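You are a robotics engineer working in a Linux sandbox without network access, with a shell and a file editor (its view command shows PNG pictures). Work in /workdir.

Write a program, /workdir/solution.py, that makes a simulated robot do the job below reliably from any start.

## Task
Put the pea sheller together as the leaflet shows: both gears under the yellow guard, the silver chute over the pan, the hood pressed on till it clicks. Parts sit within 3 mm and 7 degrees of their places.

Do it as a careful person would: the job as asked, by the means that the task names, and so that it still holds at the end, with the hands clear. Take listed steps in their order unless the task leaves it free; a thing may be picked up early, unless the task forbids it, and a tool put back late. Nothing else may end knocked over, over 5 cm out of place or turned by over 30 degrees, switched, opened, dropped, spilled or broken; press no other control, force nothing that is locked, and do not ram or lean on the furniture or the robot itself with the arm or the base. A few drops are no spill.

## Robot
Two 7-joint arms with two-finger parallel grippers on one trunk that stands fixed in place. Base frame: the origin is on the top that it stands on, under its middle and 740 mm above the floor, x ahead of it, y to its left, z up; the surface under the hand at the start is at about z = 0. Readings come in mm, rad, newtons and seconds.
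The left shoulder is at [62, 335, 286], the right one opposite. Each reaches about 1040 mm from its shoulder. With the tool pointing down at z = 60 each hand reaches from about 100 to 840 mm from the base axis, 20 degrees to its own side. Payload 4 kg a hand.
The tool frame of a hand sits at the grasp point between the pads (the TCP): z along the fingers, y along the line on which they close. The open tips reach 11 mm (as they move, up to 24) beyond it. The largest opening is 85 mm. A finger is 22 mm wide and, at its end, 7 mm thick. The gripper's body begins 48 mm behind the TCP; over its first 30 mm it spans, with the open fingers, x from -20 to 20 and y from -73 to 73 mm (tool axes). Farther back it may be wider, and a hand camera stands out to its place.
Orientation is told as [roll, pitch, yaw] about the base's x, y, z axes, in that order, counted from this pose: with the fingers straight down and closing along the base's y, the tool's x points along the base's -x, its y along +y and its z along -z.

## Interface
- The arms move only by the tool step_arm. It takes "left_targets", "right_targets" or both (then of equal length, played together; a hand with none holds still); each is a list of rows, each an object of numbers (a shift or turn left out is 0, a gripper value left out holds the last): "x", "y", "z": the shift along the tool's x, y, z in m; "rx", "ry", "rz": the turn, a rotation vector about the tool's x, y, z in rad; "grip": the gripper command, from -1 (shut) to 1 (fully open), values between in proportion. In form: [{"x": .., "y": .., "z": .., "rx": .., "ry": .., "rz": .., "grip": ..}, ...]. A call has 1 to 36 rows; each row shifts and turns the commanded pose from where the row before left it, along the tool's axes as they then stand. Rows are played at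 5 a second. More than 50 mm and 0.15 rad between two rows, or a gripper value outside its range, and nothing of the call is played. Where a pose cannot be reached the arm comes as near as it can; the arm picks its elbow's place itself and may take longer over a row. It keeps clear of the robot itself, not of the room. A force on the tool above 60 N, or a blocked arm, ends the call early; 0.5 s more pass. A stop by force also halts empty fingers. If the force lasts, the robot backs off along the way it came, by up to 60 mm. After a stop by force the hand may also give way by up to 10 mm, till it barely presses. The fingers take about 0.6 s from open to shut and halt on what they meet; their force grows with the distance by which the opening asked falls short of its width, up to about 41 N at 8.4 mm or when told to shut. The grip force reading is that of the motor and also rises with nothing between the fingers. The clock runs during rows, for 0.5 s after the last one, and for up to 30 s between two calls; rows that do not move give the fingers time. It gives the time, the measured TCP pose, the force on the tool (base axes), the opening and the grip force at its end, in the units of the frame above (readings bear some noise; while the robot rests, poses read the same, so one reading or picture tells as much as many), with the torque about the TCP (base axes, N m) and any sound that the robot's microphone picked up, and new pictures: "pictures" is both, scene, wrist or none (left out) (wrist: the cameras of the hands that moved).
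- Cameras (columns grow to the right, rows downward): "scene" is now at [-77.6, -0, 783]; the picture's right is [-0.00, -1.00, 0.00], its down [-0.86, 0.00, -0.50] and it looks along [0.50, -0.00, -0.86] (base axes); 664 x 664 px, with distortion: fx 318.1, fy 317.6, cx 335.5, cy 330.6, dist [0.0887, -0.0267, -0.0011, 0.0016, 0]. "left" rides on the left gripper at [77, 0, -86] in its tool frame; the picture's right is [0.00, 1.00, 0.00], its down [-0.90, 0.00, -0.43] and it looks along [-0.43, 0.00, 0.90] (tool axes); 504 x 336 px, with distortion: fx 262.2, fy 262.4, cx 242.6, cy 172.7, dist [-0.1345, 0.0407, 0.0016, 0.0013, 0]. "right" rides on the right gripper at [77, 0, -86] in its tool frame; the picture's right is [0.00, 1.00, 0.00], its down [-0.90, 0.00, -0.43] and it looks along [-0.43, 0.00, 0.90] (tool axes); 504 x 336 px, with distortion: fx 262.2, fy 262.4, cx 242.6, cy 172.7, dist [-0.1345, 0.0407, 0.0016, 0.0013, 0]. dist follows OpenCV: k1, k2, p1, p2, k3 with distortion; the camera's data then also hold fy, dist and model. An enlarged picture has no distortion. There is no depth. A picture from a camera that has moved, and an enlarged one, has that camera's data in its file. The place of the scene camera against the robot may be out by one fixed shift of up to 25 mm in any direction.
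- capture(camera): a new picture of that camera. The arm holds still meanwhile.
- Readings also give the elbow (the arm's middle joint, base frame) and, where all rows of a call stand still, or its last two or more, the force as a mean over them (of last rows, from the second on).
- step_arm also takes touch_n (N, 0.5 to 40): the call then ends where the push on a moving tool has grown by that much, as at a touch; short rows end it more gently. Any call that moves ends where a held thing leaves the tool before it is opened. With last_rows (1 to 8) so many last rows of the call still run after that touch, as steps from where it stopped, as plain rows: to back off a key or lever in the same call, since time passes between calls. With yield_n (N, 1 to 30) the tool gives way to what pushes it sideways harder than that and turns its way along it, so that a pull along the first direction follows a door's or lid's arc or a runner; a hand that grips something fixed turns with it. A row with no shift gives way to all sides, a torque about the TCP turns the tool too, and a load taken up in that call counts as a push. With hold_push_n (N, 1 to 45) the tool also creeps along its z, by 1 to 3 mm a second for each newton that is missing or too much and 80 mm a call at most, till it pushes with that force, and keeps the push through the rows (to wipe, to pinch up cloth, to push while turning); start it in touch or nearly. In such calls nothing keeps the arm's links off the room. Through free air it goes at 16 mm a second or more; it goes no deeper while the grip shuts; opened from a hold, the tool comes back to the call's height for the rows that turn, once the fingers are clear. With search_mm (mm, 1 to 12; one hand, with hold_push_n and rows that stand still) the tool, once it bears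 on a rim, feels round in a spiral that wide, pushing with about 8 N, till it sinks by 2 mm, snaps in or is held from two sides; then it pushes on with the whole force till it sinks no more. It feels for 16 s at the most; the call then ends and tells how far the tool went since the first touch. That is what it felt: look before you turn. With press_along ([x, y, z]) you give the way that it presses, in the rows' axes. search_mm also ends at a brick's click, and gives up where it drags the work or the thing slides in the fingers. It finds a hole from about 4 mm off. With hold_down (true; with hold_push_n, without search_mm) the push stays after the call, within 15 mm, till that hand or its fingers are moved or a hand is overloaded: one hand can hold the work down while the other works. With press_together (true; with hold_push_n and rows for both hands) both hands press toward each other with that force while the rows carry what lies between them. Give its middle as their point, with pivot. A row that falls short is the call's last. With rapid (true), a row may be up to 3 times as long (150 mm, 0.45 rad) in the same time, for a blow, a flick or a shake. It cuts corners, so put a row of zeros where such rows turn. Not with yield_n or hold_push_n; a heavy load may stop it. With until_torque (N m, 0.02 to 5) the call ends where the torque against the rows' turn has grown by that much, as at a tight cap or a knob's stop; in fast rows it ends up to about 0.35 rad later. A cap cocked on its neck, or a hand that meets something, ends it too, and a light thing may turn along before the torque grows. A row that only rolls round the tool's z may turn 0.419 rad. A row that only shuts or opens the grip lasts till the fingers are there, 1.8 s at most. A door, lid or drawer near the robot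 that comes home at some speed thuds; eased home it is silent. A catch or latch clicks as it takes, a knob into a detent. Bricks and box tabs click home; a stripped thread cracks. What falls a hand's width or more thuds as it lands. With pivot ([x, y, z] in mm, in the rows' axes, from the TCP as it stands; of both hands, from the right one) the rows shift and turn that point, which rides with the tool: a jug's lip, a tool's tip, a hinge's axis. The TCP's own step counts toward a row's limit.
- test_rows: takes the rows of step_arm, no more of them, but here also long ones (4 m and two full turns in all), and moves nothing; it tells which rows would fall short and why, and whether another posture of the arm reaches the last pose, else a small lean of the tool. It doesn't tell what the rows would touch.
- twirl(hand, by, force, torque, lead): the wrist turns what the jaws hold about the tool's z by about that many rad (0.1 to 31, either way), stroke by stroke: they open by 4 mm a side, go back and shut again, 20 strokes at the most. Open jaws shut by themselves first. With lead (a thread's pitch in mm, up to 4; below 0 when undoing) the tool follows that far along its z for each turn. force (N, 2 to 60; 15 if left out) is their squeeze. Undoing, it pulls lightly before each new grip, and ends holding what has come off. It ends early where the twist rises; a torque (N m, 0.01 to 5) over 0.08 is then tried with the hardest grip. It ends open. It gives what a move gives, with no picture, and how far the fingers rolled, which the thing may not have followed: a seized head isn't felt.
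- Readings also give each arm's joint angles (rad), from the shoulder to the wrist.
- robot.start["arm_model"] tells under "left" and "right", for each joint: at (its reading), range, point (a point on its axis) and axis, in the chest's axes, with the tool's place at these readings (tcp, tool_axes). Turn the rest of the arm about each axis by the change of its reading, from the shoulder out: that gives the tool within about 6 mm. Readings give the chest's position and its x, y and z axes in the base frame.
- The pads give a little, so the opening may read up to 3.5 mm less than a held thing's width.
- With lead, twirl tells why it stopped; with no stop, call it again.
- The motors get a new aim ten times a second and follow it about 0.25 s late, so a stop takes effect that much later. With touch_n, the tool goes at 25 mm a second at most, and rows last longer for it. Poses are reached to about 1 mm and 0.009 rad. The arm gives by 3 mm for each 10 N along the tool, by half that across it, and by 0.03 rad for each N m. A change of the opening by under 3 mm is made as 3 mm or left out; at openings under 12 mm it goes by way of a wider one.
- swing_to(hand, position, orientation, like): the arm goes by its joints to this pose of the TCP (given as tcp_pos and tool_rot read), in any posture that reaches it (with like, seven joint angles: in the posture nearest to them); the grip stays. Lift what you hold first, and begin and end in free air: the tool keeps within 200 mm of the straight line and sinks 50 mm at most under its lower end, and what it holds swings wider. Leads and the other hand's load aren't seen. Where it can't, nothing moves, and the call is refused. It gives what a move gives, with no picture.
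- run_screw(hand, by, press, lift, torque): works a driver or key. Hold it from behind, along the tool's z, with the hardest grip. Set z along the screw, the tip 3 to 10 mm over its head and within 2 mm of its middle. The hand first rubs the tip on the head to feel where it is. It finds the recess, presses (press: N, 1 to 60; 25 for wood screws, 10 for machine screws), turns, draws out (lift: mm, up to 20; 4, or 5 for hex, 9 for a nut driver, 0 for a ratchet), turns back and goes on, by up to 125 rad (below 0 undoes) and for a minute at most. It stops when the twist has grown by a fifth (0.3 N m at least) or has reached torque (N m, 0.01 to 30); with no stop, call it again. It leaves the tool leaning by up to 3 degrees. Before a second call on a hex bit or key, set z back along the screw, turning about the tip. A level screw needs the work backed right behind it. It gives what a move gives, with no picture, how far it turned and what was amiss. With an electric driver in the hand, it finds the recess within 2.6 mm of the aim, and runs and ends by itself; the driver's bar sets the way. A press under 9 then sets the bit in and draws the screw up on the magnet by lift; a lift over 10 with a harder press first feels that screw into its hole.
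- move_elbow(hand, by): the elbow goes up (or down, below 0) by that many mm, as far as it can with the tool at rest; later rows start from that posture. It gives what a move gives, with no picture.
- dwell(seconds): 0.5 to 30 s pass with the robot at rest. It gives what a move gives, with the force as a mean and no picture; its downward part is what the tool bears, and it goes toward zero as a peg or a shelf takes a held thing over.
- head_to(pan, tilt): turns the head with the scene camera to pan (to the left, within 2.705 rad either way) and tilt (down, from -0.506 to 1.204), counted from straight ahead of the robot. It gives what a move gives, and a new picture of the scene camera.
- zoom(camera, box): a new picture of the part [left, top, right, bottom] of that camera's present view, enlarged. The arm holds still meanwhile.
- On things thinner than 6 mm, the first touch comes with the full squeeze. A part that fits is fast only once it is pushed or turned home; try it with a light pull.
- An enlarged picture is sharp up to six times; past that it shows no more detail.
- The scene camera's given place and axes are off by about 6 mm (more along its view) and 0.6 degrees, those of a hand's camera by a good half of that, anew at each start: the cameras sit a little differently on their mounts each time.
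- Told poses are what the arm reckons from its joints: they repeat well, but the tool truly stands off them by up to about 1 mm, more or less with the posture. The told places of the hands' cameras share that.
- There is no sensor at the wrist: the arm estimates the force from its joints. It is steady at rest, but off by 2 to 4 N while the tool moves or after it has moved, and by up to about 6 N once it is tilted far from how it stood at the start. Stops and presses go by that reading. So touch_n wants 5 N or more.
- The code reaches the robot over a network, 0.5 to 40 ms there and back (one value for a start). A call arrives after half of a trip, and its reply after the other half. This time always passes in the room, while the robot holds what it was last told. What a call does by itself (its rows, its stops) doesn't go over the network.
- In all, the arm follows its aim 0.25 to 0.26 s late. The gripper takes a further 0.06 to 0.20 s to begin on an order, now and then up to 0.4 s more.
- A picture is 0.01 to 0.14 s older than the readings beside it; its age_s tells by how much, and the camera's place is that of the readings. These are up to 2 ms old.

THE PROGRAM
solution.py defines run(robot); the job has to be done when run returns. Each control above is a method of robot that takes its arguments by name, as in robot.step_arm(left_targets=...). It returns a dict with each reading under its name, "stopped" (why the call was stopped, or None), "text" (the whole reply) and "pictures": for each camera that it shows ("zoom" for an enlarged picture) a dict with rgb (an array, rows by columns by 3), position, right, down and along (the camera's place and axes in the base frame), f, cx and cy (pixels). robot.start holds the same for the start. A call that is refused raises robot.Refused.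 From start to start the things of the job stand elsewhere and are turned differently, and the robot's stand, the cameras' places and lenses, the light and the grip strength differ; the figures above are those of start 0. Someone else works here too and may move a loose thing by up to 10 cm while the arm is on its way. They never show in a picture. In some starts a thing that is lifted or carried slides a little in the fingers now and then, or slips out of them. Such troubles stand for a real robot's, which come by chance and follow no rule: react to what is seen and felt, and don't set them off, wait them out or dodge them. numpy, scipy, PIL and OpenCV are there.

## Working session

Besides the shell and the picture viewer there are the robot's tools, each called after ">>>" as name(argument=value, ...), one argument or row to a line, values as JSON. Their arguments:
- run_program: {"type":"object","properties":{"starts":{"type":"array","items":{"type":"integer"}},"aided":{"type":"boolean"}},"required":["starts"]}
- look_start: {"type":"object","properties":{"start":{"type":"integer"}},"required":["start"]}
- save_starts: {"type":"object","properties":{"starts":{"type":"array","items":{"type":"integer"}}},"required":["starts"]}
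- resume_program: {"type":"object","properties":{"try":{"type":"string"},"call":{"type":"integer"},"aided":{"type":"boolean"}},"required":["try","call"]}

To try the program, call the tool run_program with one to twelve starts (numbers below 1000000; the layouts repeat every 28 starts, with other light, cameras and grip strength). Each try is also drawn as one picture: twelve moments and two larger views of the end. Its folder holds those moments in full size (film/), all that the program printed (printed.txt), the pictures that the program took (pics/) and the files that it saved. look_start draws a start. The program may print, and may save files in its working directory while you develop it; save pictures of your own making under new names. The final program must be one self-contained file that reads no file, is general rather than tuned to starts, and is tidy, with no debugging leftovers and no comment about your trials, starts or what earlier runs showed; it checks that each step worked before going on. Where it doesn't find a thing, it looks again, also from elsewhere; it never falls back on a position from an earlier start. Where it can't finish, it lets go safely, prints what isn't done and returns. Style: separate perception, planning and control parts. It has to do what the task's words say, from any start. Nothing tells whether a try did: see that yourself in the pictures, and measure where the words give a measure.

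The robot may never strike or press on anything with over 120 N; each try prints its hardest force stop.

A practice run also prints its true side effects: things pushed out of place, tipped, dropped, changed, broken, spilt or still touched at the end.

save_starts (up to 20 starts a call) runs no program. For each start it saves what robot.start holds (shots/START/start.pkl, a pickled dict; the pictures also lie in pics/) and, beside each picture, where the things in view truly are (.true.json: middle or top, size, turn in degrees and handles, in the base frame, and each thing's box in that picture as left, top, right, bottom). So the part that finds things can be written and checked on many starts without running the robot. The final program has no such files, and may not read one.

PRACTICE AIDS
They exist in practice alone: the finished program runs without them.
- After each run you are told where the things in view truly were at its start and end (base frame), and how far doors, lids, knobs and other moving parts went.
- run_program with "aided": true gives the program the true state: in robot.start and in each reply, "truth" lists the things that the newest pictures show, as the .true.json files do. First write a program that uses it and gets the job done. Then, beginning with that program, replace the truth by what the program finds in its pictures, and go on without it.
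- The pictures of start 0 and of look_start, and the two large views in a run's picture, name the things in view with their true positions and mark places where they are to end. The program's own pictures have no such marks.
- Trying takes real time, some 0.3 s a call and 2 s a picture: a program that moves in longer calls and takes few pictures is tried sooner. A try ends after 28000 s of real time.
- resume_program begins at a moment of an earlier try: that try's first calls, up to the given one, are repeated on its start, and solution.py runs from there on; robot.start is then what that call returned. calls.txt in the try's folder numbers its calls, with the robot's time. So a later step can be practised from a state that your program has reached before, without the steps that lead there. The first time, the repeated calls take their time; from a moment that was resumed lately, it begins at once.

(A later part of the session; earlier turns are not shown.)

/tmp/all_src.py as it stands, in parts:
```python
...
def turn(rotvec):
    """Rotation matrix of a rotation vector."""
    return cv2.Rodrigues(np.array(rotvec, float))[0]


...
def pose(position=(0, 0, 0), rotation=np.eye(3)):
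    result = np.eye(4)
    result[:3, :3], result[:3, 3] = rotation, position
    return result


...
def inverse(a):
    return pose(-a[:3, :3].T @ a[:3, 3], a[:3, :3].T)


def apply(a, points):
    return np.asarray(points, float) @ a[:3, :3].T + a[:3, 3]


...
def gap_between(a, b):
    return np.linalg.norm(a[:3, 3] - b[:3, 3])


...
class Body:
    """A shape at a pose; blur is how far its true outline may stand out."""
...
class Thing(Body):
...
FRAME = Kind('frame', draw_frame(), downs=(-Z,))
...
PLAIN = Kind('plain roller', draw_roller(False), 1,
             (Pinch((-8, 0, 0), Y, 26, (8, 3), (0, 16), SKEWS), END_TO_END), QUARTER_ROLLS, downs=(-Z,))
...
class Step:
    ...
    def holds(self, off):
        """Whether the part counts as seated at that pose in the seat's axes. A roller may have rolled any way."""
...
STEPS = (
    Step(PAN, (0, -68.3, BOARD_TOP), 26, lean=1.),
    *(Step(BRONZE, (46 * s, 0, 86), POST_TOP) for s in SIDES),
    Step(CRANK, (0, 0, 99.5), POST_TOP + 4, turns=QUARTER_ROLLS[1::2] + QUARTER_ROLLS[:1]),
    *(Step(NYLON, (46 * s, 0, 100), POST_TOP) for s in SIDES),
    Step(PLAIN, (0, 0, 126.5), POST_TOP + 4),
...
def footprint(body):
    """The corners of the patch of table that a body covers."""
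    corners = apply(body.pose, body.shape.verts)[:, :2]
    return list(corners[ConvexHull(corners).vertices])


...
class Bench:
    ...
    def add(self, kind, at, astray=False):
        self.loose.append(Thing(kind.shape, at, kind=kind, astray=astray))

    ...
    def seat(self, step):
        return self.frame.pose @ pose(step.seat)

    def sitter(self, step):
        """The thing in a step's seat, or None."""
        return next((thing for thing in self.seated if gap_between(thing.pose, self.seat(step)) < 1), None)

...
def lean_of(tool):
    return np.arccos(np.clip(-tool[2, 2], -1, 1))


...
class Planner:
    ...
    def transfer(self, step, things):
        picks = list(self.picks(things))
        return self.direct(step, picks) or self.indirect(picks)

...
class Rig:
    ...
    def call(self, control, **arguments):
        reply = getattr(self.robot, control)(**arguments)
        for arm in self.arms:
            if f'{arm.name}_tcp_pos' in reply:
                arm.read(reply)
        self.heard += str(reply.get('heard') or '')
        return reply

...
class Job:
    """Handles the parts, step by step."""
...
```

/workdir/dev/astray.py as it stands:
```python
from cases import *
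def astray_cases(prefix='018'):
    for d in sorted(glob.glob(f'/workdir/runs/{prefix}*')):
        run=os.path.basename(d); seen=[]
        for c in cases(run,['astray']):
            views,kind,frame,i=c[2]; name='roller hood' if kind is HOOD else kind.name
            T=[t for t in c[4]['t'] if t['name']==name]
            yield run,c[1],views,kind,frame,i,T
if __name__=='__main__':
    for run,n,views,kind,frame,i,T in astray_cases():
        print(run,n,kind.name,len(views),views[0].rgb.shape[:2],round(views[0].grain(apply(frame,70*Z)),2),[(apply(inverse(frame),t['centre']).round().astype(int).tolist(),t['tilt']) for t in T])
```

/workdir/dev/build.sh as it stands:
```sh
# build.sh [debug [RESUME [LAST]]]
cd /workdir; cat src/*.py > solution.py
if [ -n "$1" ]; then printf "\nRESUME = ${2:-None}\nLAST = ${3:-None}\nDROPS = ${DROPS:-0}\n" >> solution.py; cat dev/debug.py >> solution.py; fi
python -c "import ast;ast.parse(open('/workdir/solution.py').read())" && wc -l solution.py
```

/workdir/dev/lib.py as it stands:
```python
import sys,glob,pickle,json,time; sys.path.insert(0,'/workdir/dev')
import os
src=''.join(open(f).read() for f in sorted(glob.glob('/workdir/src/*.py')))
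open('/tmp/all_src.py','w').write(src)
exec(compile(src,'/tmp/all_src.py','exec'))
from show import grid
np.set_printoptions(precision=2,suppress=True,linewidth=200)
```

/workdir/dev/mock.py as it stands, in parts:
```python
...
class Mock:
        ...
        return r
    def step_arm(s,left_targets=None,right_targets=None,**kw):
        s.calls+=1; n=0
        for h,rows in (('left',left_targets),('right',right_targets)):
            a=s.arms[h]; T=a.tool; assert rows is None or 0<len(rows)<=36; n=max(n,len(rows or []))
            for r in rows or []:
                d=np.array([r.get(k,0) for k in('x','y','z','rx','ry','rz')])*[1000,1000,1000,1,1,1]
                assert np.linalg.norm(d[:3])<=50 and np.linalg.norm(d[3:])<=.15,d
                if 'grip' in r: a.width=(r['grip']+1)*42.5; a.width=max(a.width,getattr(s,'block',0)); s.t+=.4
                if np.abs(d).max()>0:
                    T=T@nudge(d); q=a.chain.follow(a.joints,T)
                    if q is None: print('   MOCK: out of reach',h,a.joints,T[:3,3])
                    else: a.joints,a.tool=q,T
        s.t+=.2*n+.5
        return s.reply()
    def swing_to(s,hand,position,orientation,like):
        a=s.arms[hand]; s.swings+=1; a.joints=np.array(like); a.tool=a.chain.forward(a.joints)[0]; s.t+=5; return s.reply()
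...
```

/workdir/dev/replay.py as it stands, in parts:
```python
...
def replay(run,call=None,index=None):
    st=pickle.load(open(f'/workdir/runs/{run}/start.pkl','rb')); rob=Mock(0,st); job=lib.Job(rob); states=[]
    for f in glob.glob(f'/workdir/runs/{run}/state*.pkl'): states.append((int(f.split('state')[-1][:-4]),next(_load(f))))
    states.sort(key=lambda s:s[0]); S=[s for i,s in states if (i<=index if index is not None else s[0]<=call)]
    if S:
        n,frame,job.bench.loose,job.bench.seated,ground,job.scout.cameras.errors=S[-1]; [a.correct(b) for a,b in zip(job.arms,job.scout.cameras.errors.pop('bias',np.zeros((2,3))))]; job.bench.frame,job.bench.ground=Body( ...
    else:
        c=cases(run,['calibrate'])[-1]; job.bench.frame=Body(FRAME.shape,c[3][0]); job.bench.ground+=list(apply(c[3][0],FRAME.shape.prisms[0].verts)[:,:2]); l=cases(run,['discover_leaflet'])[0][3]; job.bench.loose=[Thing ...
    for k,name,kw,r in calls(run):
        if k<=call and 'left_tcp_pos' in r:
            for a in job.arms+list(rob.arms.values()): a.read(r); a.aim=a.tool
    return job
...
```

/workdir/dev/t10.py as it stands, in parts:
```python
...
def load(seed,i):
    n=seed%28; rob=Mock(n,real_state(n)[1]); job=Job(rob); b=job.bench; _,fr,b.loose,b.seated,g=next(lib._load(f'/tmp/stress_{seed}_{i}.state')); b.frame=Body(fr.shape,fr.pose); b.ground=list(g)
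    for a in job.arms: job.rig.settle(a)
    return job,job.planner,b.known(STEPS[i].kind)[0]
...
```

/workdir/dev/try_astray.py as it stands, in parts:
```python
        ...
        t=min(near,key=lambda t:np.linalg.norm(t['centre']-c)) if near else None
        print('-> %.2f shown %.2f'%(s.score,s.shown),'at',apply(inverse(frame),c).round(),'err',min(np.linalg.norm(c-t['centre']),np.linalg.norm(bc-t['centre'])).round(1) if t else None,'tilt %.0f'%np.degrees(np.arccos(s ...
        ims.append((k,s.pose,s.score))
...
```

```bash
cd /workdir/dev; ls -la /tmp/ims*.pkl; cat > t28.py <<'EOF'
from astray import *
from lib import *
import lib
from mock import Mock
res={}
for f in glob.glob('/tmp/ims[ab].pkl'):
    for k,p,s in pickle.load(open(f,'rb')): res[k]=(p,s)
sel=eval(sys.argv[1])
for k,(run,n,views,kind,frame,i,T) in enumerate(astray_cases()):
    if k not in sel or k not in res: continue
    p,s=res[k]
    if s<.55: print(k,kind.name,'none',[apply(inverse(frame),t['centre']).round() for t in T]); continue
    if kind is PLAIN: p=p@pose(rotation=turn(-X*np.arctan2(*p[2,1:3])))
    rob=Mock(0,pickle.load(open(f'/workdir/runs/{run}/start.pkl','rb'))); j=lib.Job(rob); b=j.bench
    for a in j.arms: rob.swing_to(a.name,0,0,a.ready)
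    j.rig.call('step_arm',left_targets=[{'x':0.}])
    b.frame=Body(FRAME.shape,frame); b.ground+=footprint(b.frame)
    for h in views[0].hiders[4:]:
        if h.kind is None: continue
        t=Thing(h.kind.shape,h.pose,kind=h.kind)
        (b.seated if any(gap_between(h.pose,b.seat(st))<1 for st in STEPS) else b.loose).append(t)
    step=next(st for st in STEPS if st.kind is kind and not b.sitter(st))
    c=apply(inverse(frame),apply(p,kind.shape.centre))
    print(k,kind.name[:6],'seated',len(b.seated),'at',c.round(),'tilt %.0f'%np.degrees(np.arccos(p[2,2])),end=' ')
    if step.holds(inverse(b.seat(step))@p): print('HOME'); continue
    b.add(kind,p,True); t0=time.process_time()
    t=j.planner.transfer(step,[b.loose[-1]])
    print('NO WAY' if not t else f"{t.arm.name} pinch {kind.pinches.index(t.grasp.pinch)} lean {np.degrees(lean_of(t.thing.pose@t.grasp.closing)):.0f} open {t.opening:.0f} {'direct' if not t.laying else 'lay'}",'%.0fs'%(time.process_time()-t0),flush=True)
EOF
export OMP_NUM_THREADS=1; (python t28.py "range(0,57,2)" > /tmp/a.txt 2>&1 & python t28.py "range(1,57,2)" > /tmp/b.txt 2>&1; wait); cat /tmp/a.txt /tmp/b.txt | sort -n | cut -c1-160
```

```text
-rw-r--r-- 1 agent agent    5440 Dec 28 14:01 /tmp/imsa.pkl
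-rw-r--r-- 1 agent agent    5257 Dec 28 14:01 /tmp/imsb.pkl
-rw-r--r-- 1 agent agent 4793240 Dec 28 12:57 /tmp/imsc.pkl
0 bronze seated 1 at [-46.  -1. 147.] tilt 21 right pinch 0 lean 19 open 41 direct 0s
1 bronze seated 1 at [-46.  -1. 146.] tilt 21 right pinch 0 lean 19 open 41 direct 0s
2 nylon  seated 1 at [-10.  32.  29.] tilt 90 NO WAY 1s
3 nylon  seated 1 at [-18. 100.  10.] tilt 90 right pinch 1 lean 11 open 37 lay 6s
4 plain roller none [array([ 52., 211.,  16.])]
5 crank  seated 1 at [20.  1. 66.] tilt 1 right pinch 1 lean 1 open 48 direct 0s
6 nylon bearing none [array([-100.,  150.,   13.]), array([ 91., 171.,  10.])]
7 nylon  seated 1 at [-13. -86.  37.] tilt 89 NO WAY 2s
8 plain  seated 1 at [ -4.   7. 115.] tilt 0 right pinch 0 lean 0 open 48 direct 0s
9 pressu seated 1 at [ 12. -75.  37.] tilt 90 NO WAY 3s
10 feed chute none [array([156., -97.,  28.])]
11 gear g seated 10 at [-75. -80.  56.] tilt 0 right pinch 0 lean 0 open 64 direct 0s
12 hood none [array([ 21.,  34., 143.])]
13 bronze seated 1 at [-156.  -72.    7.] tilt 1 right pinch 0 lean 1 open 41 direct 0s
14 bronze seated 1 at [-156.  -72.    7.] tilt 0 right pinch 0 lean 0 open 41 direct 0s
15 crank  seated 1 at [ 51.   3. 125.] tilt 21 left pinch 1 lean 24 open 48 direct 0s
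16 nylon bearing none [array([ 120., -164.,   13.]), array([-562.,  128.,   13.])]
17 nylon  seated 1 at [ 46.  -0. 100.] tilt 180 right pinch 0 lean 0 open 41 direct 0s
18 plain  seated 6 at [ -5.   1. 134.] tilt 7 right pinch 0 lean 7 open 48 direct 0s
19 pressu seated 6 at [-63.   4. 146.] tilt 101 left pinch 1 lean 45 open 51 lay 1s
20 pressure block none [array([-603., -354., -729.]), array([-62.,   2., 147.])]
21 hull chute none [array([189.,  21.,  33.])]
22 feed chute none [array([ 122., -207.,   29.])]
23 pea pa seated 0 at [ 2. 31. 35.] tilt 1 right pinch 0 lean 12 open 65 direct 1s
24 bronze seated 0 at [-73.  59.  25.] tilt 0 right pinch 0 lean 11 open 41 direct 0s
25 bronze seated 0 at [-73.  59.  26.] tilt 1 right pinch 0 lean 11 open 41 direct 0s
26 crank  seated 0 at [25. 55. 35.] tilt 29 left pinch 2 lean 11 open 85 lay 4s
27 nylon bearing none [array([-306., -177.,   13.]), array([-70.,  -6.,  86.])]
28 bronze bearing none [array([-219., -149.,    7.]), array([-174.,  -26.,   10.])]
29 bronze bearing none [array([262., 105.,  10.]), array([-174.,  -26.,   10.])]
30 nylon  seated 1 at [-10.   5.  31.] tilt 180 NO WAY 6s
31 nylon  seated 1 at [-10.   5.  31.] tilt 180 NO WAY 5s
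32 plain  seated 1 at [ 8.  7. 89.] tilt 0 right pinch 0 lean 0 open 48 direct 0s
33 bronze seated 1 at [-99. 125.   7.] tilt 0 left pinch 0 lean 0 open 41 direct 0s
34 bronze seated 1 at [-99. 124.   7.] tilt 0 left pinch 0 lean 0 open 41 direct 0s
35 crank  seated 1 at [ 79. 123.  14.] tilt 74 left pinch 0 lean 16 open 48 direct 0s
36 nylon bearing none [array([-348.,  -44.,   10.]), array([ 134., -125.,   12.])]
37 nylon  seated 1 at [ 3. 48. 32.] tilt 180 left pinch 1 lean 22 open 37 lay 3s
38 nylon  seated 4 at [ 12. 148.  13.] tilt 179 left pinch 0 lean 1 open 41 direct 0s
39 nylon  seated 4 at [ 12. 148.  13.] tilt 1 left pinch 0 lean 1 open 41 direct 0s
40 plain  seated 4 at [ 18.  -0. 149.] tilt 0 right pinch 0 lean 0 open 48 direct 0s
41 pressure block none [array([ 78., 191.,  10.]), array([-216.,  -20.,   10.])]
42 pressure block none []
43 pea pa seated 0 at [  65. -162.   38.] tilt 90 right pinch 1 lean 1 open 56 lay 1s
44 bronze seated 0 at [-3. -1. 28.] tilt 90 NO WAY 2s
45 bronze seated 0 at [155.  12.   8.] tilt 179 left pinch 0 lean 32 open 41 lay 5s
46 crank roller none []
47 nylon bearing none []
48 bronze seated 1 at [-129.   35.   10.] tilt 90 left pinch 1 lean 33 open 37 lay 1s
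49 crank  seated 1 at [-30. -64.  61.] tilt 103 left pinch 2 lean 13 open 85 lay 1s
50 plain  seated 1 at [  1. -77.  56.] tilt 0 left pinch 0 lean 11 open 48 direct 1s
51 pressure block none [array([-46.,   0.,  96.]), array([-304.,   68.,   10.])]
52 pressu seated 1 at [ 46.   1. 148.] tilt 37 right pinch 0 lean 22 open 41 direct 0s
53 nylon bearing none [array([-140., -198.,   13.]), array([-268.,  -84.,   10.])]
54 nylon bearing none []
55 plain  seated 3 at [67. 65. 31.] tilt 0 left pinch 0 lean 0 open 34 direct 0s
56 pressure block none []
```

```bash
cd /workdir; DROPS="(0.7,2,70,[0,1,3,4,6,7,9,10,11,12])" sh dev/build.sh debug
```

```text
2867 solution.py
```

>>> run_program(
  starts=[99,109,112,113,114,115,116,117,118,119,120,121],
  aided=true,
)

```text
start 99: the program ran to its end; ended at 684 s after 454 calls; force stops 0; side effects: none; picture: runs/020_start99/film.png
truly, at the start (base frame, mm): pea pan middle [689.0, -196.0, 17.0], turned -180.0 degrees; bronze bearing middle [311.0, -68.0, 7.0], turned 27.0 degrees; bronze bearing middle [288.0, -145.0, 7.0], turned -154.0 degrees; nylon bearing middle [599.0, -195.0, 13.0], turned -38.0 degrees; nylon bearing middle [411.0, 192.0, 13.0], turned 145.0 degrees; pressure block middle [477.0, 95.0, 10.0], turned 96.0 degrees; pressure block middle [261.0, -27.0, 10.0], turned -119.0 degrees; crank roller middle [856.0, -134.0, 11.0], turned -13.0 degrees; plain roller middle [777.0, 30.0, 13.0], turned -177.0 degrees; feed chute middle [270.0, 259.0, 23.0], turned 155.0 degrees; hull chute middle [184.0, 122.0, 18.0], turned -69.0 degrees; gear guard middle [392.0, -247.0, 38.0], turned -175.0 degrees; roller hood middle [930.0, -24.0, 16.0], turned 5.0 degrees; leaflet middle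 [719.0, 251.0, 133.0], turned 5.0 degrees
truly, at the end (base frame, mm): pea pan middle [490.0, -98.0, 35.0], turned 180.0 degrees; bronze bearing middle [536.0, -30.0, 93.0], turned -180.0 degrees; bronze bearing middle [444.0, -29.0, 93.0], turned 180.0 degrees; nylon bearing middle [536.0, -30.0, 113.0], turned 0.0 degrees; nylon bearing middle [444.0, -30.0, 113.0], turned -180.0 degrees; pressure block middle [536.0, -30.0, 137.0], turned -180.0 degrees; pressure block middle [444.0, -30.0, 137.0], turned -180.0 degrees; crank roller middle [506.0, -30.0, 74.0], turned 0.0 degrees; plain roller middle [482.0, -30.0, 126.0], turned 0.0 degrees; feed chute middle [491.0, -85.0, 107.0], turned 0.0 degrees; hull chute middle [490.0, 25.0, 102.0], turned 0.0 degrees; gear guard middle [418.0, -29.0, 110.0], turned 0.0 degrees; roller hood middle [490.0, -30.0, 154.0], turned 0.0 degrees

start 109: the program ran to its end; ended at 589 s after 369 calls; force stops 0; side effects: none; picture: runs/020_start109/film.png
truly, at the start (base frame, mm): pea pan middle [557.0, 88.0, 17.0], turned 0.0 degrees; bronze bearing middle [356.0, 92.0, 7.0], turned -65.0 degrees; bronze bearing middle [354.0, 211.0, 7.0], turned 60.0 degrees; nylon bearing middle [401.0, -238.0, 13.0], turned -75.0 degrees; nylon bearing middle [233.0, 124.0, 13.0], turned 45.0 degrees; pressure block middle [467.0, -230.0, 10.0], turned -111.0 degrees; pressure block middle [219.0, -151.0, 10.0], turned 117.0 degrees; crank roller middle [767.0, -179.0, 11.0], turned 18.0 degrees; plain roller middle [546.0, -119.0, 17.0], turned 128.0 degrees; feed chute middle [54.0, -131.0, 23.0], turned -101.0 degrees; hull chute middle [187.0, -36.0, 18.0], turned -16.0 degrees; gear guard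 middle [325.0, -179.0, 38.0], turned 53.0 degrees; roller hood middle [830.0, -23.0, 16.0], turned 146.0 degrees; roller rest middle [590.0, -22.0, 14.0], turned 18.0 degrees; leaflet middle [708.0, 314.0, 133.0], turned 0.0 degrees
truly, at the end (base frame, mm): pea pan middle [390.0, -97.0, 35.0], turned 0.0 degrees; bronze bearing middle [436.0, -30.0, 93.0], turned 0.0 degrees; nylon bearing middle [344.0, -30.0, 113.0], turned 0.0 degrees; nylon bearing middle [436.0, -30.0, 113.0], turned -1.0 degrees; pressure block middle [344.0, -30.0, 137.0], turned -179.0 degrees; crank roller middle [408.0, -30.0, 74.0], turned 0.0 degrees; plain roller middle [381.0, -29.0, 126.0], turned 0.0 degrees; feed chute middle [390.0, -85.0, 107.0], turned 0.0 degrees; hull chute middle [390.0, 25.0, 102.0], turned 0.0 degrees; gear guard middle [319.0, -30.0, 110.0], turned 0.0 degrees; roller hood middle [390.0, -30.0, 154.0], turned 180.0 degrees

start 112: the program ran to its end; ended at 675 s after 424 calls; force stops 0; side effects: none; picture: runs/020_start112/film.png
truly, at the start (base frame, mm): pea pan middle [522.0, -221.0, 17.0], turned 130.0 degrees; bronze bearing middle [198.0, 190.0, 7.0], turned -35.0 degrees; bronze bearing middle [215.0, -317.0, 7.0], turned 159.0 degrees; nylon bearing middle [217.0, -200.0, 13.0], turned 136.0 degrees; nylon bearing middle [443.0, 103.0, 13.0], turned -175.0 degrees; pressure block middle [282.0, 46.0, 10.0], turned -125.0 degrees; pressure block middle [401.0, -182.0, 10.0], turned 64.0 degrees; crank roller middle [782.0, -136.0, 11.0], turned -2.0 degrees; plain roller middle [730.0, 36.0, 16.0], turned 77.0 degrees; feed chute middle [309.0, 134.0, 23.0], turned 171.0 degrees; hull chute middle [278.0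, -45.0, 18.0], turned 4.0 degrees; gear guard middle [129.0, -202.0, 38.0], turned -29.0 degrees; roller hood middle [921.0, 75.0, 16.0], turned 137.0 degrees
truly, at the end (base frame, mm): pea pan middle [490.0, -98.0, 35.0], turned 180.0 degrees; bronze bearing middle [444.0, -30.0, 93.0], turned 0.0 degrees; bronze bearing middle [536.0, -30.0, 93.0], turned -180.0 degrees; nylon bearing middle [444.0, -30.0, 113.0], turned -180.0 degrees; nylon bearing middle [536.0, -30.0, 113.0], turned 180.0 degrees; pressure block middle [444.0, -30.0, 137.0], turned 180.0 degrees; pressure block middle [536.0, -30.0, 137.0], turned 0.0 degrees; crank roller middle [505.0, -30.0, 74.0], turned 0.0 degrees; plain roller middle [482.0, -30.0, 126.0], turned 0.0 degrees; feed chute middle [489.0, -85.0, 107.0], turned 0.0 degrees; hull chute middle [491.0, 25.0, 102.0], turned 0.0 degrees; gear guard middle [419.0, -30.0, 110.0], turned 0.0 degrees; roller hood middle [490.0, -30.0, 154.0], turned -180.0 degrees

start 113: the program ran to its end; ended at 690 s after 435 calls; force stops 0; side effects: none; picture: runs/020_start113/film.png
truly, at the start (base frame, mm): pea pan middle [307.0, 151.0, 17.0], turned -75.0 degrees; bronze bearing middle [342.0, -256.0, 7.0], turned -114.0 degrees; bronze bearing middle [132.0, -28.0, 7.0], turned -97.0 degrees; nylon bearing middle [228.0, -53.0, 13.0], turned -55.0 degrees; nylon bearing middle [525.0, -154.0, 13.0], turned 42.0 degrees; pressure block middle [139.0, -80.0, 10.0], turned -132.0 degrees; pressure block middle [284.0, -212.0, 10.0], turned -53.0 degrees; crank roller middle [675.0, -226.0, 11.0], turned 9.0 degrees; plain roller middle [543.0, -40.0, 13.0], turned -113.0 degrees; feed chute middle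 [62.0, -175.0, 23.0], turned -11.0 degrees; hull chute middle [28.0, 128.0, 18.0], turned 117.0 degrees; gear guard middle [196.0, 30.0, 38.0], turned 116.0 degrees; roller hood middle [851.0, -21.0, 16.0], turned 87.0 degrees; leaflet middle [621.0, 311.0, 133.0], turned 4.0 degrees
truly, at the end (base frame, mm): pea pan middle [391.0, -99.0, 35.0], turned 0.0 degrees; bronze bearing middle [344.0, -30.0, 93.0], turned 180.0 degrees; nylon bearing middle [344.0, -30.0, 113.0], turned 0.0 degrees; nylon bearing middle [436.0, -30.0, 113.0], turned 0.0 degrees; pressure block middle [344.0, -30.0, 137.0], turned -180.0 degrees; pressure block middle [436.0, -30.0, 137.0], turned 0.0 degrees; crank roller middle [404.0, -30.0, 74.0], turned 0.0 degrees; plain roller middle [383.0, -29.0, 126.0], turned 0.0 degrees; feed chute middle [390.0, -85.0, 107.0], turned 0.0 degrees; hull chute middle [390.0, 25.0, 102.0], turned 0.0 degrees; gear guard middle [319.0, -30.0, 110.0], turned 0.0 degrees; roller hood middle [615.0, -41.0, 28.0], turned 128.0 degrees

start 114: the program ran to its end; ended at 583 s after 368 calls; force stops 0; side effects: none; picture: runs/020_start114/film.png
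truly, at the start (base frame, mm): pea pan middle [666.0, 82.0, 17.0], turned -43.0 degrees; bronze bearing middle [350.0, -207.0, 7.0], turned 143.0 degrees; bronze bearing middle [236.0, 149.0, 7.0], turned -89.0 degrees; nylon bearing middle [443.0, -194.0, 13.0], turned -50.0 degrees; nylon bearing middle [323.0, -278.0, 13.0], turned -57.0 degrees; pressure block middle [571.0, 128.0, 10.0], turned 40.0 degrees; pressure block middle [461.0, 135.0, 10.0], turned 82.0 degrees; crank roller middle [791.0, -118.0, 11.0], turned 0.0 degrees; plain roller middle [741.0, -213.0, 13.0], turned 173.0 degrees; feed chute middle [151.0, -24.0, 23.0], turned -97.0 degrees; hull chute middle [355.0, 154.0, 18.0], turned -106.0 degrees; gear guard middle [24.0, 102.0, 38.0], turned -172.0 degrees; roller hood middle [832.0, 9.0, 16.0], turned -57.0 degrees
truly, at the end (base frame, mm): pea pan middle [440.0, -99.0, 35.0], turned 0.0 degrees; bronze bearing middle [394.0, -30.0, 93.0], turned 180.0 degrees; bronze bearing middle [486.0, -30.0, 93.0], turned 0.0 degrees; nylon bearing middle [394.0, -30.0, 113.0], turned 0.0 degrees; nylon bearing middle [486.0, -30.0, 113.0], turned 0.0 degrees; pressure block middle [394.0, -30.0, 137.0], turned -1.0 degrees; pressure block middle [486.0, -30.0, 137.0], turned -1.0 degrees; crank roller middle [458.0, -30.0, 74.0], turned 0.0 degrees; plain roller middle [432.0, -30.0, 126.0], turned 0.0 degrees; feed chute middle [440.0, -85.0, 107.0], turned 0.0 degrees; hull chute middle [440.0, 25.0, 102.0], turned 0.0 degrees; gear guard middle [369.0, -30.0, 110.0], turned 0.0 degrees; roller hood middle [440.0, -30.0, 154.0], turned 0.0 degrees

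start 115: the program ran to its end; ended at 843 s after 560 calls; force stops 0; side effects: none; picture: runs/020_start115/film.png
truly, at the start (base frame, mm): pea pan middle [675.0, -165.0, 17.0], turned 97.0 degrees; bronze bearing middle [423.0, 131.0, 7.0], turned 151.0 degrees; bronze bearing middle [278.0, 9.0, 7.0], turned 29.0 degrees; nylon bearing middle [510.0, 76.0, 13.0], turned -46.0 degrees; nylon bearing middle [267.0, -318.0, 13.0], turned -114.0 degrees; pressure block middle [452.0, -199.0, 10.0], turned -91.0 degrees; pressure block middle [352.0, 62.0, 10.0], turned -141.0 degrees; crank roller middle [841.0, -93.0, 11.0], turned 0.0 degrees; plain roller middle [809.0, 91.0, 13.0], turned 113.0 degrees; feed chute middle [69.0, -125.0, 23.0], turned -179.0 degrees; hull chute middle [355.0, -241.0, 18.0], turned -12.0 degrees; gear guard middle [135.0, -37.0, 38.0], turned -149.0 degrees; roller hood middle [935.0, 45.0, 16.0], turned -18.0 degrees
truly, at the end (base frame, mm): pea pan middle [489.0, -97.0, 35.0], turned 180.0 degrees; bronze bearing middle [536.0, -30.0, 93.0], turned 178.0 degrees; bronze bearing middle [444.0, -30.0, 93.0], turned 0.0 degrees; nylon bearing middle [771.0, 161.0, 15.0], turned 134.0 degrees; nylon bearing middle [267.0, -318.0, 13.0], turned -114.0 degrees; pressure block middle [452.0, -199.0, 10.0], turned -91.0 degrees; pressure block middle [352.0, 62.0, 10.0], turned -141.0 degrees; crank roller middle [516.0, -7.0, 63.0], turned -29.0 degrees; plain roller middle [809.0, 91.0, 13.0], turned 113.0 degrees; feed chute middle [69.0, -125.0, 23.0], turned -179.0 degrees; hull chute middle [355.0, -241.0, 18.0], turned -12.0 degrees; gear guard middle [135.0, -37.0, 38.0], turned -149.0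 degrees; roller hood middle [935.0, 45.0, 16.0], turned -18.0 degrees

start 116: the program ran to its end; ended at 514 s after 340 calls; force stops 0; side effects: none; picture: runs/020_start116/film.png
truly, at the start (base frame, mm): pea pan middle [419.0, -225.0, 17.0], turned 165.0 degrees; bronze bearing middle [501.0, 61.0, 7.0], turned -74.0 degrees; bronze bearing middle [326.0, -145.0, 7.0], turned 91.0 degrees; nylon bearing middle [215.0, -16.0, 13.0], turned -54.0 degrees; nylon bearing middle [228.0, -198.0, 13.0], turned -17.0 degrees; pressure block middle [288.0, 121.0, 10.0], turned 58.0 degrees; pressure block middle [240.0, 182.0, 10.0], turned 104.0 degrees; crank roller middle [863.0, -196.0, 11.0], turned 19.0 degrees; plain roller middle [676.0, -235.0, 13.0], turned -152.0 degrees; feed chute middle [16.0, -110.0, 23.0], turned -20.0 degrees; hull chute middle [381.0, 174.0, 18.0], turned -48.0 degrees; gear guard middle [611.0, 117.0, 38.0], turned 51.0 degrees; roller hood middle [860.0, 71.0, 16.0], turned -176.0 degrees; leaflet middle [744.0, 284.0, 133.0], turned -7.0 degrees
truly, at the end (base frame, mm): pea pan middle [491.0, -98.0, 35.0], turned 180.0 degrees; bronze bearing middle [536.0, -30.0, 93.0], turned 0.0 degrees; bronze bearing middle [444.0, -30.0, 93.0], turned 180.0 degrees; nylon bearing middle [351.0, -22.0, 10.0], turned 117.0 degrees; nylon bearing middle [444.0, -30.0, 113.0], turned 0.0 degrees; pressure block middle [288.0, 121.0, 10.0], turned 58.0 degrees; pressure block middle [240.0, 182.0, 10.0], turned 104.0 degrees; crank roller middle [507.0, -30.0, 74.0], turned 0.0 degrees; plain roller middle [676.0, -235.0, 13.0], turned -152.0 degrees; feed chute middle [16.0, -110.0, 23.0], turned -20.0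 degrees; hull chute middle [381.0, 174.0, 18.0], turned -48.0 degrees; gear guard middle [611.0, 117.0, 38.0], turned 51.0 degrees; roller hood middle [860.0, 71.0, 16.0], turned -176.0 degrees

start 117: the program ran to its end; ended at 828 s after 559 calls; force stops 0; side effects: none; picture: runs/020_start117/film.png
truly, at the start (base frame, mm): pea pan middle [521.0, -265.0, 17.0], turned -128.0 degrees; bronze bearing middle [326.0, 176.0, 7.0], turned 47.0 degrees; bronze bearing middle [309.0, 7.0, 7.0], turned -179.0 degrees; nylon bearing middle [516.0, 135.0, 13.0], turned 1.0 degrees; nylon bearing middle [225.0, -106.0, 13.0], turned -125.0 degrees; pressure block middle [569.0, 162.0, 10.0], turned -13.0 degrees; pressure block middle [178.0, 30.0, 10.0], turned -19.0 degrees; crank roller middle [845.0, -247.0, 11.0], turned 18.0 degrees; plain roller middle [756.0, 79.0, 13.0], turned 155.0 degrees; feed chute middle [357.0, -233.0, 23.0], turned 105.0 degrees; hull chute middle [172.0, 175.0, 18.0], turned 22.0 degrees; gear guard middle [397.0, 66.0, 38.0], turned 67.0 degrees; roller hood middle [909.0, -11.0, 16.0], turned 32.0 degrees
truly, at the end (base frame, mm): pea pan middle [490.0, -98.0, 35.0], turned -180.0 degrees; bronze bearing middle [536.0, -30.0, 93.0], turned 0.0 degrees; bronze bearing middle [444.0, -29.0, 93.0], turned -180.0 degrees; nylon bearing middle [444.0, -30.0, 113.0], turned 0.0 degrees; nylon bearing middle [536.0, -30.0, 113.0], turned -180.0 degrees; pressure block middle [536.0, -29.0, 137.0], turned -180.0 degrees; crank roller middle [507.0, -30.0, 74.0], turned 0.0 degrees; plain roller middle [482.0, -31.0, 126.0], turned 0.0 degrees; feed chute middle [490.0, -85.0, 107.0], turned 0.0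 degrees; hull chute middle [490.0, 25.0, 102.0], turned 0.0 degrees; gear guard middle [419.0, -30.0, 110.0], turned 0.0 degrees; roller hood middle [490.0, -30.0, 154.0], turned 0.0 degrees

start 118: the program ran to its end; ended at 1013 s after 463 calls; force stops 0; side effects: none; picture: runs/020_start118/film.png
truly, at the start (base frame, mm): pea pan middle [498.0, -290.0, 17.0], turned -84.0 degrees; bronze bearing middle [170.0, -44.0, 7.0], turned -110.0 degrees; bronze bearing middle [474.0, -204.0, 7.0], turned -156.0 degrees; nylon bearing middle [183.0, -206.0, 13.0], turned 82.0 degrees; nylon bearing middle [468.0, 152.0, 13.0], turned 126.0 degrees; pressure block middle [193.0, 162.0, 10.0], turned 127.0 degrees; pressure block middle [324.0, -190.0, 10.0], turned 38.0 degrees; crank roller middle [760.0, -95.0, 11.0], turned -1.0 degrees; plain roller middle [453.0, 61.0, 13.0], turned -2.0 degrees; feed chute middle [51.0, -190.0, 23.0], turned -77.0 degrees; hull chute middle [314.0, -24.0, 18.0], turned -162.0 degrees; gear guard middle [196.0, -97.0, 38.0], turned 106.0 degrees; roller hood middle [751.0, -309.0, 16.0], turned 150.0 degrees; roller rest middle [740.0, -10.0, 14.0], turned 0.0 degrees; leaflet middle [796.0, 213.0, 133.0], turned 6.0 degrees
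truly, at the end (base frame, mm): pea pan middle [490.0, -97.0, 35.0], turned 0.0 degrees; bronze bearing middle [444.0, -30.0, 93.0], turned 180.0 degrees; nylon bearing middle [536.0, -30.0, 113.0], turned 0.0 degrees; nylon bearing middle [444.0, -30.0, 113.0], turned 180.0 degrees; pressure block middle [536.0, -30.0, 137.0], turned 180.0 degrees; pressure block middle [444.0, -30.0, 137.0], turned 0.0 degrees; crank roller middle [508.0, -30.0, 74.0], turned 0.0 degrees; plain roller middle [482.0, -29.0, 126.0], turned 0.0 degrees; feed chute middle [489.0, -85.0, 107.0], turned 0.0 degrees; hull chute middle [490.0, 25.0, 102.0], turned 0.0 degrees; gear guard middle [315.0, -40.0, 38.0], turned 0.0 degrees; roller hood middle [705.0, -193.0, 15.0], turned -35.0 degrees

start 119: the program ran to its end; ended at 788 s after 476 calls; force stops 0; side effects: none; picture: runs/020_start119/film.png
truly, at the start (base frame, mm): pea pan middle [459.0, -239.0, 17.0], turned 3.0 degrees; bronze bearing middle [353.0, 21.0, 7.0], turned 75.0 degrees; bronze bearing middle [237.0, 30.0, 7.0], turned 88.0 degrees; nylon bearing middle [285.0, 247.0, 13.0], turned -132.0 degrees; nylon bearing middle [456.0, -52.0, 13.0], turned 139.0 degrees; pressure block middle [319.0, 169.0, 10.0], turned 77.0 degrees; pressure block middle [388.0, 164.0, 10.0], turned -54.0 degrees; crank roller middle [216.0, -404.0, 11.0], turned -81.0 degrees; plain roller middle [383.0, -395.0, 18.0], turned -173.0 degrees; feed chute middle [106.0, 210.0, 23.0], turned -54.0 degrees; hull chute middle [388.0, 240.0, 18.0], turned -174.0 degrees; gear guard middle [522.0, 92.0, 38.0], turned 10.0 degrees; roller hood middle [466.0, -504.0, 16.0], turned -84.0 degrees
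truly, at the end (base frame, mm): pea pan middle [251.0, -140.0, 35.0], turned 90.0 degrees; bronze bearing middle [320.0, -186.0, 93.0], turned -90.0 degrees; bronze bearing middle [320.0, -94.0, 93.0], turned 90.0 degrees; nylon bearing middle [320.0, -186.0, 113.0], turned -90.0 degrees; nylon bearing middle [320.0, -94.0, 113.0], turned 90.0 degrees; pressure block middle [320.0, -94.0, 137.0], turned 89.0 degrees; pressure block middle [320.0, -186.0, 137.0], turned -90.0 degrees; crank roller middle [320.0, -157.0, 74.0], turned -90.0 degrees; plain roller middle [320.0, -132.0, 126.0], turned -90.0 degrees; feed chute middle [265.0, -140.0, 107.0], turned -90.0 degrees; hull chute middle [375.0, -141.0, 102.0], turned -90.0 degrees; gear guard middle [320.0, -68.0, 110.0], turned -90.0 degrees; roller hood middle [320.0, -140.0, 154.0], turned -90.0 degrees

start 120: the program ran to its end; ended at 813 s after 498 calls; force stops 0; side effects: none; picture: runs/020_start120/film.png
truly, at the start (base frame, mm): pea pan middle [760.0, -273.0, 17.0], turned 33.0 degrees; bronze bearing middle [318.0, -99.0, 7.0], turned -75.0 degrees; bronze bearing middle [290.0, -258.0, 7.0], turned -5.0 degrees; nylon bearing middle [333.0, 148.0, 13.0], turned 36.0 degrees; nylon bearing middle [485.0, 158.0, 13.0], turned -100.0 degrees; pressure block middle [254.0, -128.0, 10.0], turned 6.0 degrees; pressure block middle [364.0, -210.0, 10.0], turned -91.0 degrees; crank roller middle [854.0, -118.0, 11.0], turned -1.0 degrees; plain roller middle [730.0, 66.0, 13.0], turned 160.0 degrees; feed chute middle [99.0, -182.0, 23.0], turned 11.0 degrees; hull chute middle [164.0, 192.0, 18.0], turned 52.0 degrees; gear guard middle [485.0, -181.0, 38.0],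 turned 156.0 degrees; roller hood middle [915.0, 97.0, 16.0], turned 13.0 degrees
truly, at the end (base frame, mm): pea pan middle [491.0, -99.0, 35.0], turned -180.0 degrees; bronze bearing middle [444.0, -30.0, 93.0], turned 0.0 degrees; bronze bearing middle [536.0, -30.0, 93.0], turned 0.0 degrees; nylon bearing middle [444.0, -30.0, 113.0], turned 0.0 degrees; nylon bearing middle [536.0, -30.0, 113.0], turned -180.0 degrees; pressure block middle [444.0, -30.0, 137.0], turned 0.0 degrees; pressure block middle [536.0, -30.0, 137.0], turned -180.0 degrees; crank roller middle [507.0, -30.0, 74.0], turned 0.0 degrees; plain roller middle [482.0, -29.0, 126.0], turned 0.0 degrees; feed chute middle [490.0, -85.0, 107.0], turned 0.0 degrees; hull chute middle [489.0, 25.0, 102.0], turned 0.0 degrees; gear guard middle [419.0, -30.0, 110.0], turned 0.0 degrees; roller hood middle [490.0, -30.0, 154.0], turned 0.0 degrees

start 121: the program ran to its end; ended at 615 s after 393 calls; force stops 0; side effects: none; picture: runs/020_start121/film.png
truly, at the start (base frame, mm): pea pan middle [741.0, 96.0, 17.0], turned -28.0 degrees; bronze bearing middle [453.0, 159.0, 7.0], turned 157.0 degrees; bronze bearing middle [285.0, -84.0, 7.0], turned -90.0 degrees; nylon bearing middle [307.0, 184.0, 13.0], turned 15.0 degrees; nylon bearing middle [341.0, 32.0, 13.0], turned 7.0 degrees; pressure block middle [141.0, 132.0, 10.0], turned 62.0 degrees; pressure block middle [324.0, -19.0, 10.0], turned -131.0 degrees; crank roller middle [772.0, -251.0, 11.0], turned -27.0 degrees; plain roller middle [642.0, -25.0, 13.0], turned -95.0 degrees; feed chute middle [200.0, -112.0, 23.0], turned 105.0 degrees; hull chute middle [179.0, 33.0, 18.0], turned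 -98.0 degrees; gear guard middle [379.0, -176.0, 38.0], turned -59.0 degrees; roller hood middle [893.0, -41.0, 16.0], turned -55.0 degrees
truly, at the end (base frame, mm): pea pan middle [490.0, -98.0, 35.0], turned 0.0 degrees; bronze bearing middle [444.0, -29.0, 93.0], turned 180.0 degrees; bronze bearing middle [536.0, -29.0, 93.0], turned 0.0 degrees; nylon bearing middle [536.0, -30.0, 113.0], turned -1.0 degrees; nylon bearing middle [444.0, -30.0, 113.0], turned 0.0 degrees; pressure block middle [444.0, -29.0, 137.0], turned -180.0 degrees; crank roller middle [508.0, -29.0, 74.0], turned 0.0 degrees; plain roller middle [483.0, -30.0, 126.0], turned 0.0 degrees; feed chute middle [490.0, -85.0, 107.0], turned 0.0 degrees; hull chute middle [491.0, 25.0, 102.0], turned 0.0 degrees; gear guard middle [418.0, -29.0, 110.0], turned 0.0 degrees; roller hood middle [490.0, -30.0, 154.0], turned 0.0 degrees
```

```bash
cd /workdir; python dev/sum.py 020 | cut -c1-1300
```

```text
99: pea:r0 <thud> [PROVOKED pea pa [  0. -68. 206.]]@55 [pea pan slipped out of fingers.]@56 [haul pea pa 4 0.82 shown 0.80 at [ -0. -68.  36.] err [ 0.63]@87 bro:r0 [PROVOKED bronze [-46.  -0. 199.]]@98 [bronze bearing slipped out of fingers.]@99 face@99 [haul bronze 4 0.82 shown 0.83 at [-75.   1.  83.] err [ 0.69]@134 bro:r1*p1 bro:r0x2 [bronze bearing slipped out of fingers.]@179 face@179 bro:r0 cra:r22* cra:r5 nyl:l0 nyl:r0 pla:l22* pla:l0 pre:r0 pre:l0 hul:r0 fee:r0 gea:r0 hoo:r44* hoo:r0 P15 <snap> P25 DONE cpu 120 sim683.8
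109: pea:r0 bro:l0 [fingers did not close on bronze bearing.]@74 bro:l0x2 cra:r12 nyl:r0x2 probe@166x2 pla:r4 pre:r0 pre:l0 hul:r0 fee:l0 gea:r0 hoo:l33 [PROVOKED hood [ -9.   0. 216.]]@298 [hood slipped out of fingers.]@299 face@299x2 [haul hood 4 0.60 shown 0.95 at [ 19.   0. 154.] err [-0.66  ]@338 hoo:r1 probe@353 P15 P25 P35 <snap> P45 DONE cpu 84 sim589.4
112: pea:r0 bro:r0 bro:l0 cra:r12 [PROVOKED crank  [ -3.  -0. 202.]]@112 [crank roller slipped out of fingers.]@113 face@113 [haul crank  4 0.65 shown 0.79 at [15.  1. 76.] err [-0.88  0]@149 nyl:l0 <thud> [PROVOKED nylon  [-46.   0. 211.]]@163 [nylon bearing slipped out of fingers.]@164 face@164 [haul nylon  4 0.69 shown 0.74 at [-135.   58.   15.] err [-0]@198 nyl:l0 nyl:l44* nyl:l0 pla:r22* pla:l0 pre:l0 pre:r11 hul:r0 fee:l0 gea:l0 hoo:l44*s0.4 hoo:l0 P15 P25 <snap> P35 DONE cpu 124 sim675.4
113: pea:l0 [pea pan slipped out of fingers.]@53 pea:l0 [fingers did not close on pea pan.]@70 pea:l0 bro:r0x2 cra:r5 nyl:r0x2 pla:r11 pre:l0x2 hul:r0 fee:l11 gea:r0 hoo:r34p1 [PROVOKED hood [ 75.   8. 215.]]@310 [hood slipped out of fingers.]@311 face@311x2 [hood is not where it was seen.]@328x2 hoo:r0 [fingers touched something at hood.]@352 [hood is not where it was seen.]@362x8 STOPPED cpu 135 sim690.0
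114: pea:l0 <thud> [PROVOKED pea pa [ 97.   9. 206.]]@55 [pea pan slipped out of fingers.]@56 [haul pea pa 4 0.75 shown 0.83 at [131.  -5.  31.] err [-0.44]@87 pea:l26* <thud> [PROVOKED pea pa [ 34.  33. 226.]]@101 [left hand fell short of where it was sent.]@102 pea:l0 bro:r0x2 cra:r12 nyl:r0 nyl:l0 pla:r0 pre:l0x2 hul:l0 fee:r0 gea:r0 hoo:l33 P15 P25 <snap> P35 DONE cpu 96 sim583.3
115: pea:r0 [pea pan slipped out of fingers.]@53 pea:r0 bro:r0 [bronze bearing slipped out of fingers.]@91 bro:r0 bro:l0 cra:r22* cra:r12 <thud> [PROVOKED crank  [ 52.  53. 203.]]@164 [crank roller slipped out of fingers.]@165 face@165 [haul crank  4 0.66 shown 0.74 at [59. 89. 21.] err [-1.32 -0]@201 cra:l26* cra:l5 [PROVOKED crank  [ -1.  52. 201.]]@230 [crank roller slipped out of fingers.]@231 face@231 [haul crank  4 0.67 shown 0.88 at [43. 41. 66.] err [-0.88  0]@265 cra:l13* [crank roller slipped out of fingers.]@277 face@277 [haul crank  4 0.67 shown 0.86 at [43. 37. 65.] err [-0.86 -0]@311 cra:l18* [crank roller slipped out of fingers.]@323 face@323 [haul crank  4 0.67 shown 0.86 at [42. 37. 65.] err [-0.91 -0]@357 cra:l18* [crank roller slipped out of fingers.]@369 face@369 [haul crank  4 0.64 shown 0.87 at [41. 36. 65.] err [-1.52  0]@403 cra:l18* [crank roller slipped out of fingers.]@417 face@417 [haul crank  4 0.63 shown 0.85 at [26. 23. 63.] err [-1.08 -0]@451 [crank roller is not where it was seen.]@455 [haul crank  4 0.61 shown 0.92 at [26. 23. 64.] err [-1.04 -0]@486 [crank roller is not where it was seen.]@489 [haul crank  4 0.60 shown 0.92 at [26. 23. 64.] err [-1.18 -0]@520 [crank roller is not where it was seen.]@523 [haul crank  4 0.57 shown 0.92 at [26. 23.
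116: pea:r0 bro:r0 bro:r0*p1 bro:r0 cra:r22* cra:r5 nyl:r0 <thud> [nylon bearing slipped out of fingers.]@157 face@157 [haul nylon  4 0.65 shown 0.76 at [-139.    8.   10.] err [ 0]@192 nyl:l0 inspect@212 face@212 [there is no way to take nylon bearing.]@216 inspect@223 face@223 [there is no way to take nylon bearing.]@227 inspect@234 face@234 [there is no way to take nylon bearing.]@238 inspect@245 face@245 [there is no way to take nylon bearing.]@249 inspect@256 face@256 [there is no way to take nylon bearing.]@260 inspect@267 face@267 [there is no way to take nylon bearing.]@271 inspect@278 face@278 [there is no way to take nylon bearing.]@282 inspect@289 face@289 [there is no way to take nylon bearing.]@293 inspect@300 face@300 [there is no way to take nylon bearing.]@304 inspect@311 face@311 [there is no way to take nylon bearing.]@315 inspect@322 face@322 [there is no way to take nylon bearing.]@326 inspect@333 face@333 [there is no way to take nylon bearing.]@337 STOPPED cpu 120 sim513.6
117: pea:r0 bro:r0 [bronze bearing slipped out of fingers.]@70 face@70 bro:r0 bro:l0 cra:r22* cra:r5 nyl:l0x2 pla:l11 pre:r0 [fingers did not close on pressure block.]@219 pre:r0 pre:l0 <thud> [PROVOKED pressu [ 46.  -0. 205.]]@256 [pressure block slipped out of fingers.]@257 face@257 [haul pressu 4 0.38 shown 0.30 at [-61.   6. 122.] err [-15.2]@291 [haul pressu 4 0.42 shown 0.62 at [-63.  -0. 135.] err [-16.8]@318 pre:r33*p1 way_out@343 pre:l0 <thud> [PROVOKED pressu [-16.  67. 205.]]@355 [pressure block slipped out of fingers.]@356 face@356 [haul pressu 4 0.50 shown 0.85 at [-152.   60.   11.] err [ 4]@390 [haul pressu 4 0.76 shown 0.45 at [-157.   62.   10.] err [-0]@417 pre:l22*p1 pre:r0 hul:r0 fee:r0 gea:l0 hoo:r44* hoo:r0 probe@544 P15 P25 <snap> P35 DONE cpu 179 sim827.5
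118: pea:r0 bro:r0 <thud> [bronze bearing slipped out of fingers.]@73 face@73 bro:r0 bro:l11 cra:r12 nyl:l0x2 pla:r0*p1 pla:r0 pre:r0x2 hul:r0 fee:l0 probe@286 gea:l0 hoo:r0 [PROVOKED hood [ 29. -31. 214.]]@319 [hood slipped out of fingers.]@320 face@320x2 inspect@335 face@335 gea:r4* inspect@356 face@356 [there is no way to take pea pan.]@361 inspect@368 face@368 [there is no way to take pea pan.]@372 inspect@379 face@379 [there is no way to take pea pan.]@383 inspect@390 face@390 [there is no way to take pea pan.]@394 inspect@401 face@401 [there is no way to take pea pan.]@405 inspect@412 face@412 [there is no way to take pea pan.]@416 inspect@423 face@423 [there is no way to take pea pan.]@427 inspect@434 face@434 [there is no way to take pea pan.]@438 inspect@445 face@445 [there is no way to take pea pan.]@449 inspect@456 face@456 [there is no way to take pea pan.]@460 STOPPED cpu 372 sim1012.9
119: pea:r0 bro:r0x2 [PROVOKED bronze [ 14.  37. 199.]]@89 [bronze bearing slipped out of fingers.]@90 face@90 [haul bronze 4 0.67 shown 0.82 at [-66. 132.  15.] err [ 1.63]@124 bro:r33* bro:r0 <thud> [PROVOKED bronze [-39.  60. 199.]]@150 [bronze bearing slipped out of fingers.]@151 face@151 [haul bronze 4 0.76 shown 0.61 at [-38.  83.  26.] err [ 1.12]@185 bro:r21*p1 bro:l33* bro:l44* bro:r0 cra:l12 nyl:r0x2 [fingers did not close on nylon bearing.]@305 nyl:r0 pla:r4 pre:l0x2 hul:l0 fee:r11 gea:r0 hoo:r0 P15 P25 P35 <snap> P45 DONE cpu 192 sim787.6
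120: pea:r11 bro:r0 bro:l0 cra:r22* cra:r5 nyl:l0x2 pla:l11 pre:r0 [fingers did not close on pressure block.]@203 pre:l0 pre:r0 hul:r0 [PROVOKED hull c [  0.  54. 199.]]@257 [hull chute slipped out of fingers.]@258 face@258 [haul hull c 4 0.80 shown 0.89 at [  1.  55. 112.] err [0.27 ]@294 hul:l9 probe@312 fee:l0 gea:r11 <thud, thud> [PROVOKED gear g [-57. -39. 247.]]@347 [gear guard slipped out of fingers.]@348 face@348 [haul gear g 4 0.31 shown 0.65 at [ 83. -42.  90.] err [275.2]@382 [haul gear g 4 0.37 shown 0.76 at [-57. -62.  90.] err [135.2]@409 gea:l11* gea:r33* gea:r0 hoo:l33s0.4 P15 P25 <snap> P35 DONE cpu 155 sim813.4
121: pea:r22 bro:l0 [PROVOKED bronze [-46.   0. 199.]]@75 [bronze bearing slipped out of fingers.]@76 face@76 bro:l0 <thud> [PROVOKED bronze [-37.  90. 199.]]@97 [bronze bearing slipped out of fingers.]@98 face@98 bro:r0x2 [bronze bearing slipped out of fingers.]@134 face@134 bro:r0 cra:r12 nyl:l0x2 probe@215 pla:l11 pre:r0x2 hul:l0 fee:l0 gea:r0 hoo:r44*p1 [hood slipped out of fingers.]@339 way_out@340 hoo:r44*p1 [hood slipped out of fingers.]@357 hoo:r33p1 P15 P25 <snap> P35 DONE cpu 81 sim615.4
```

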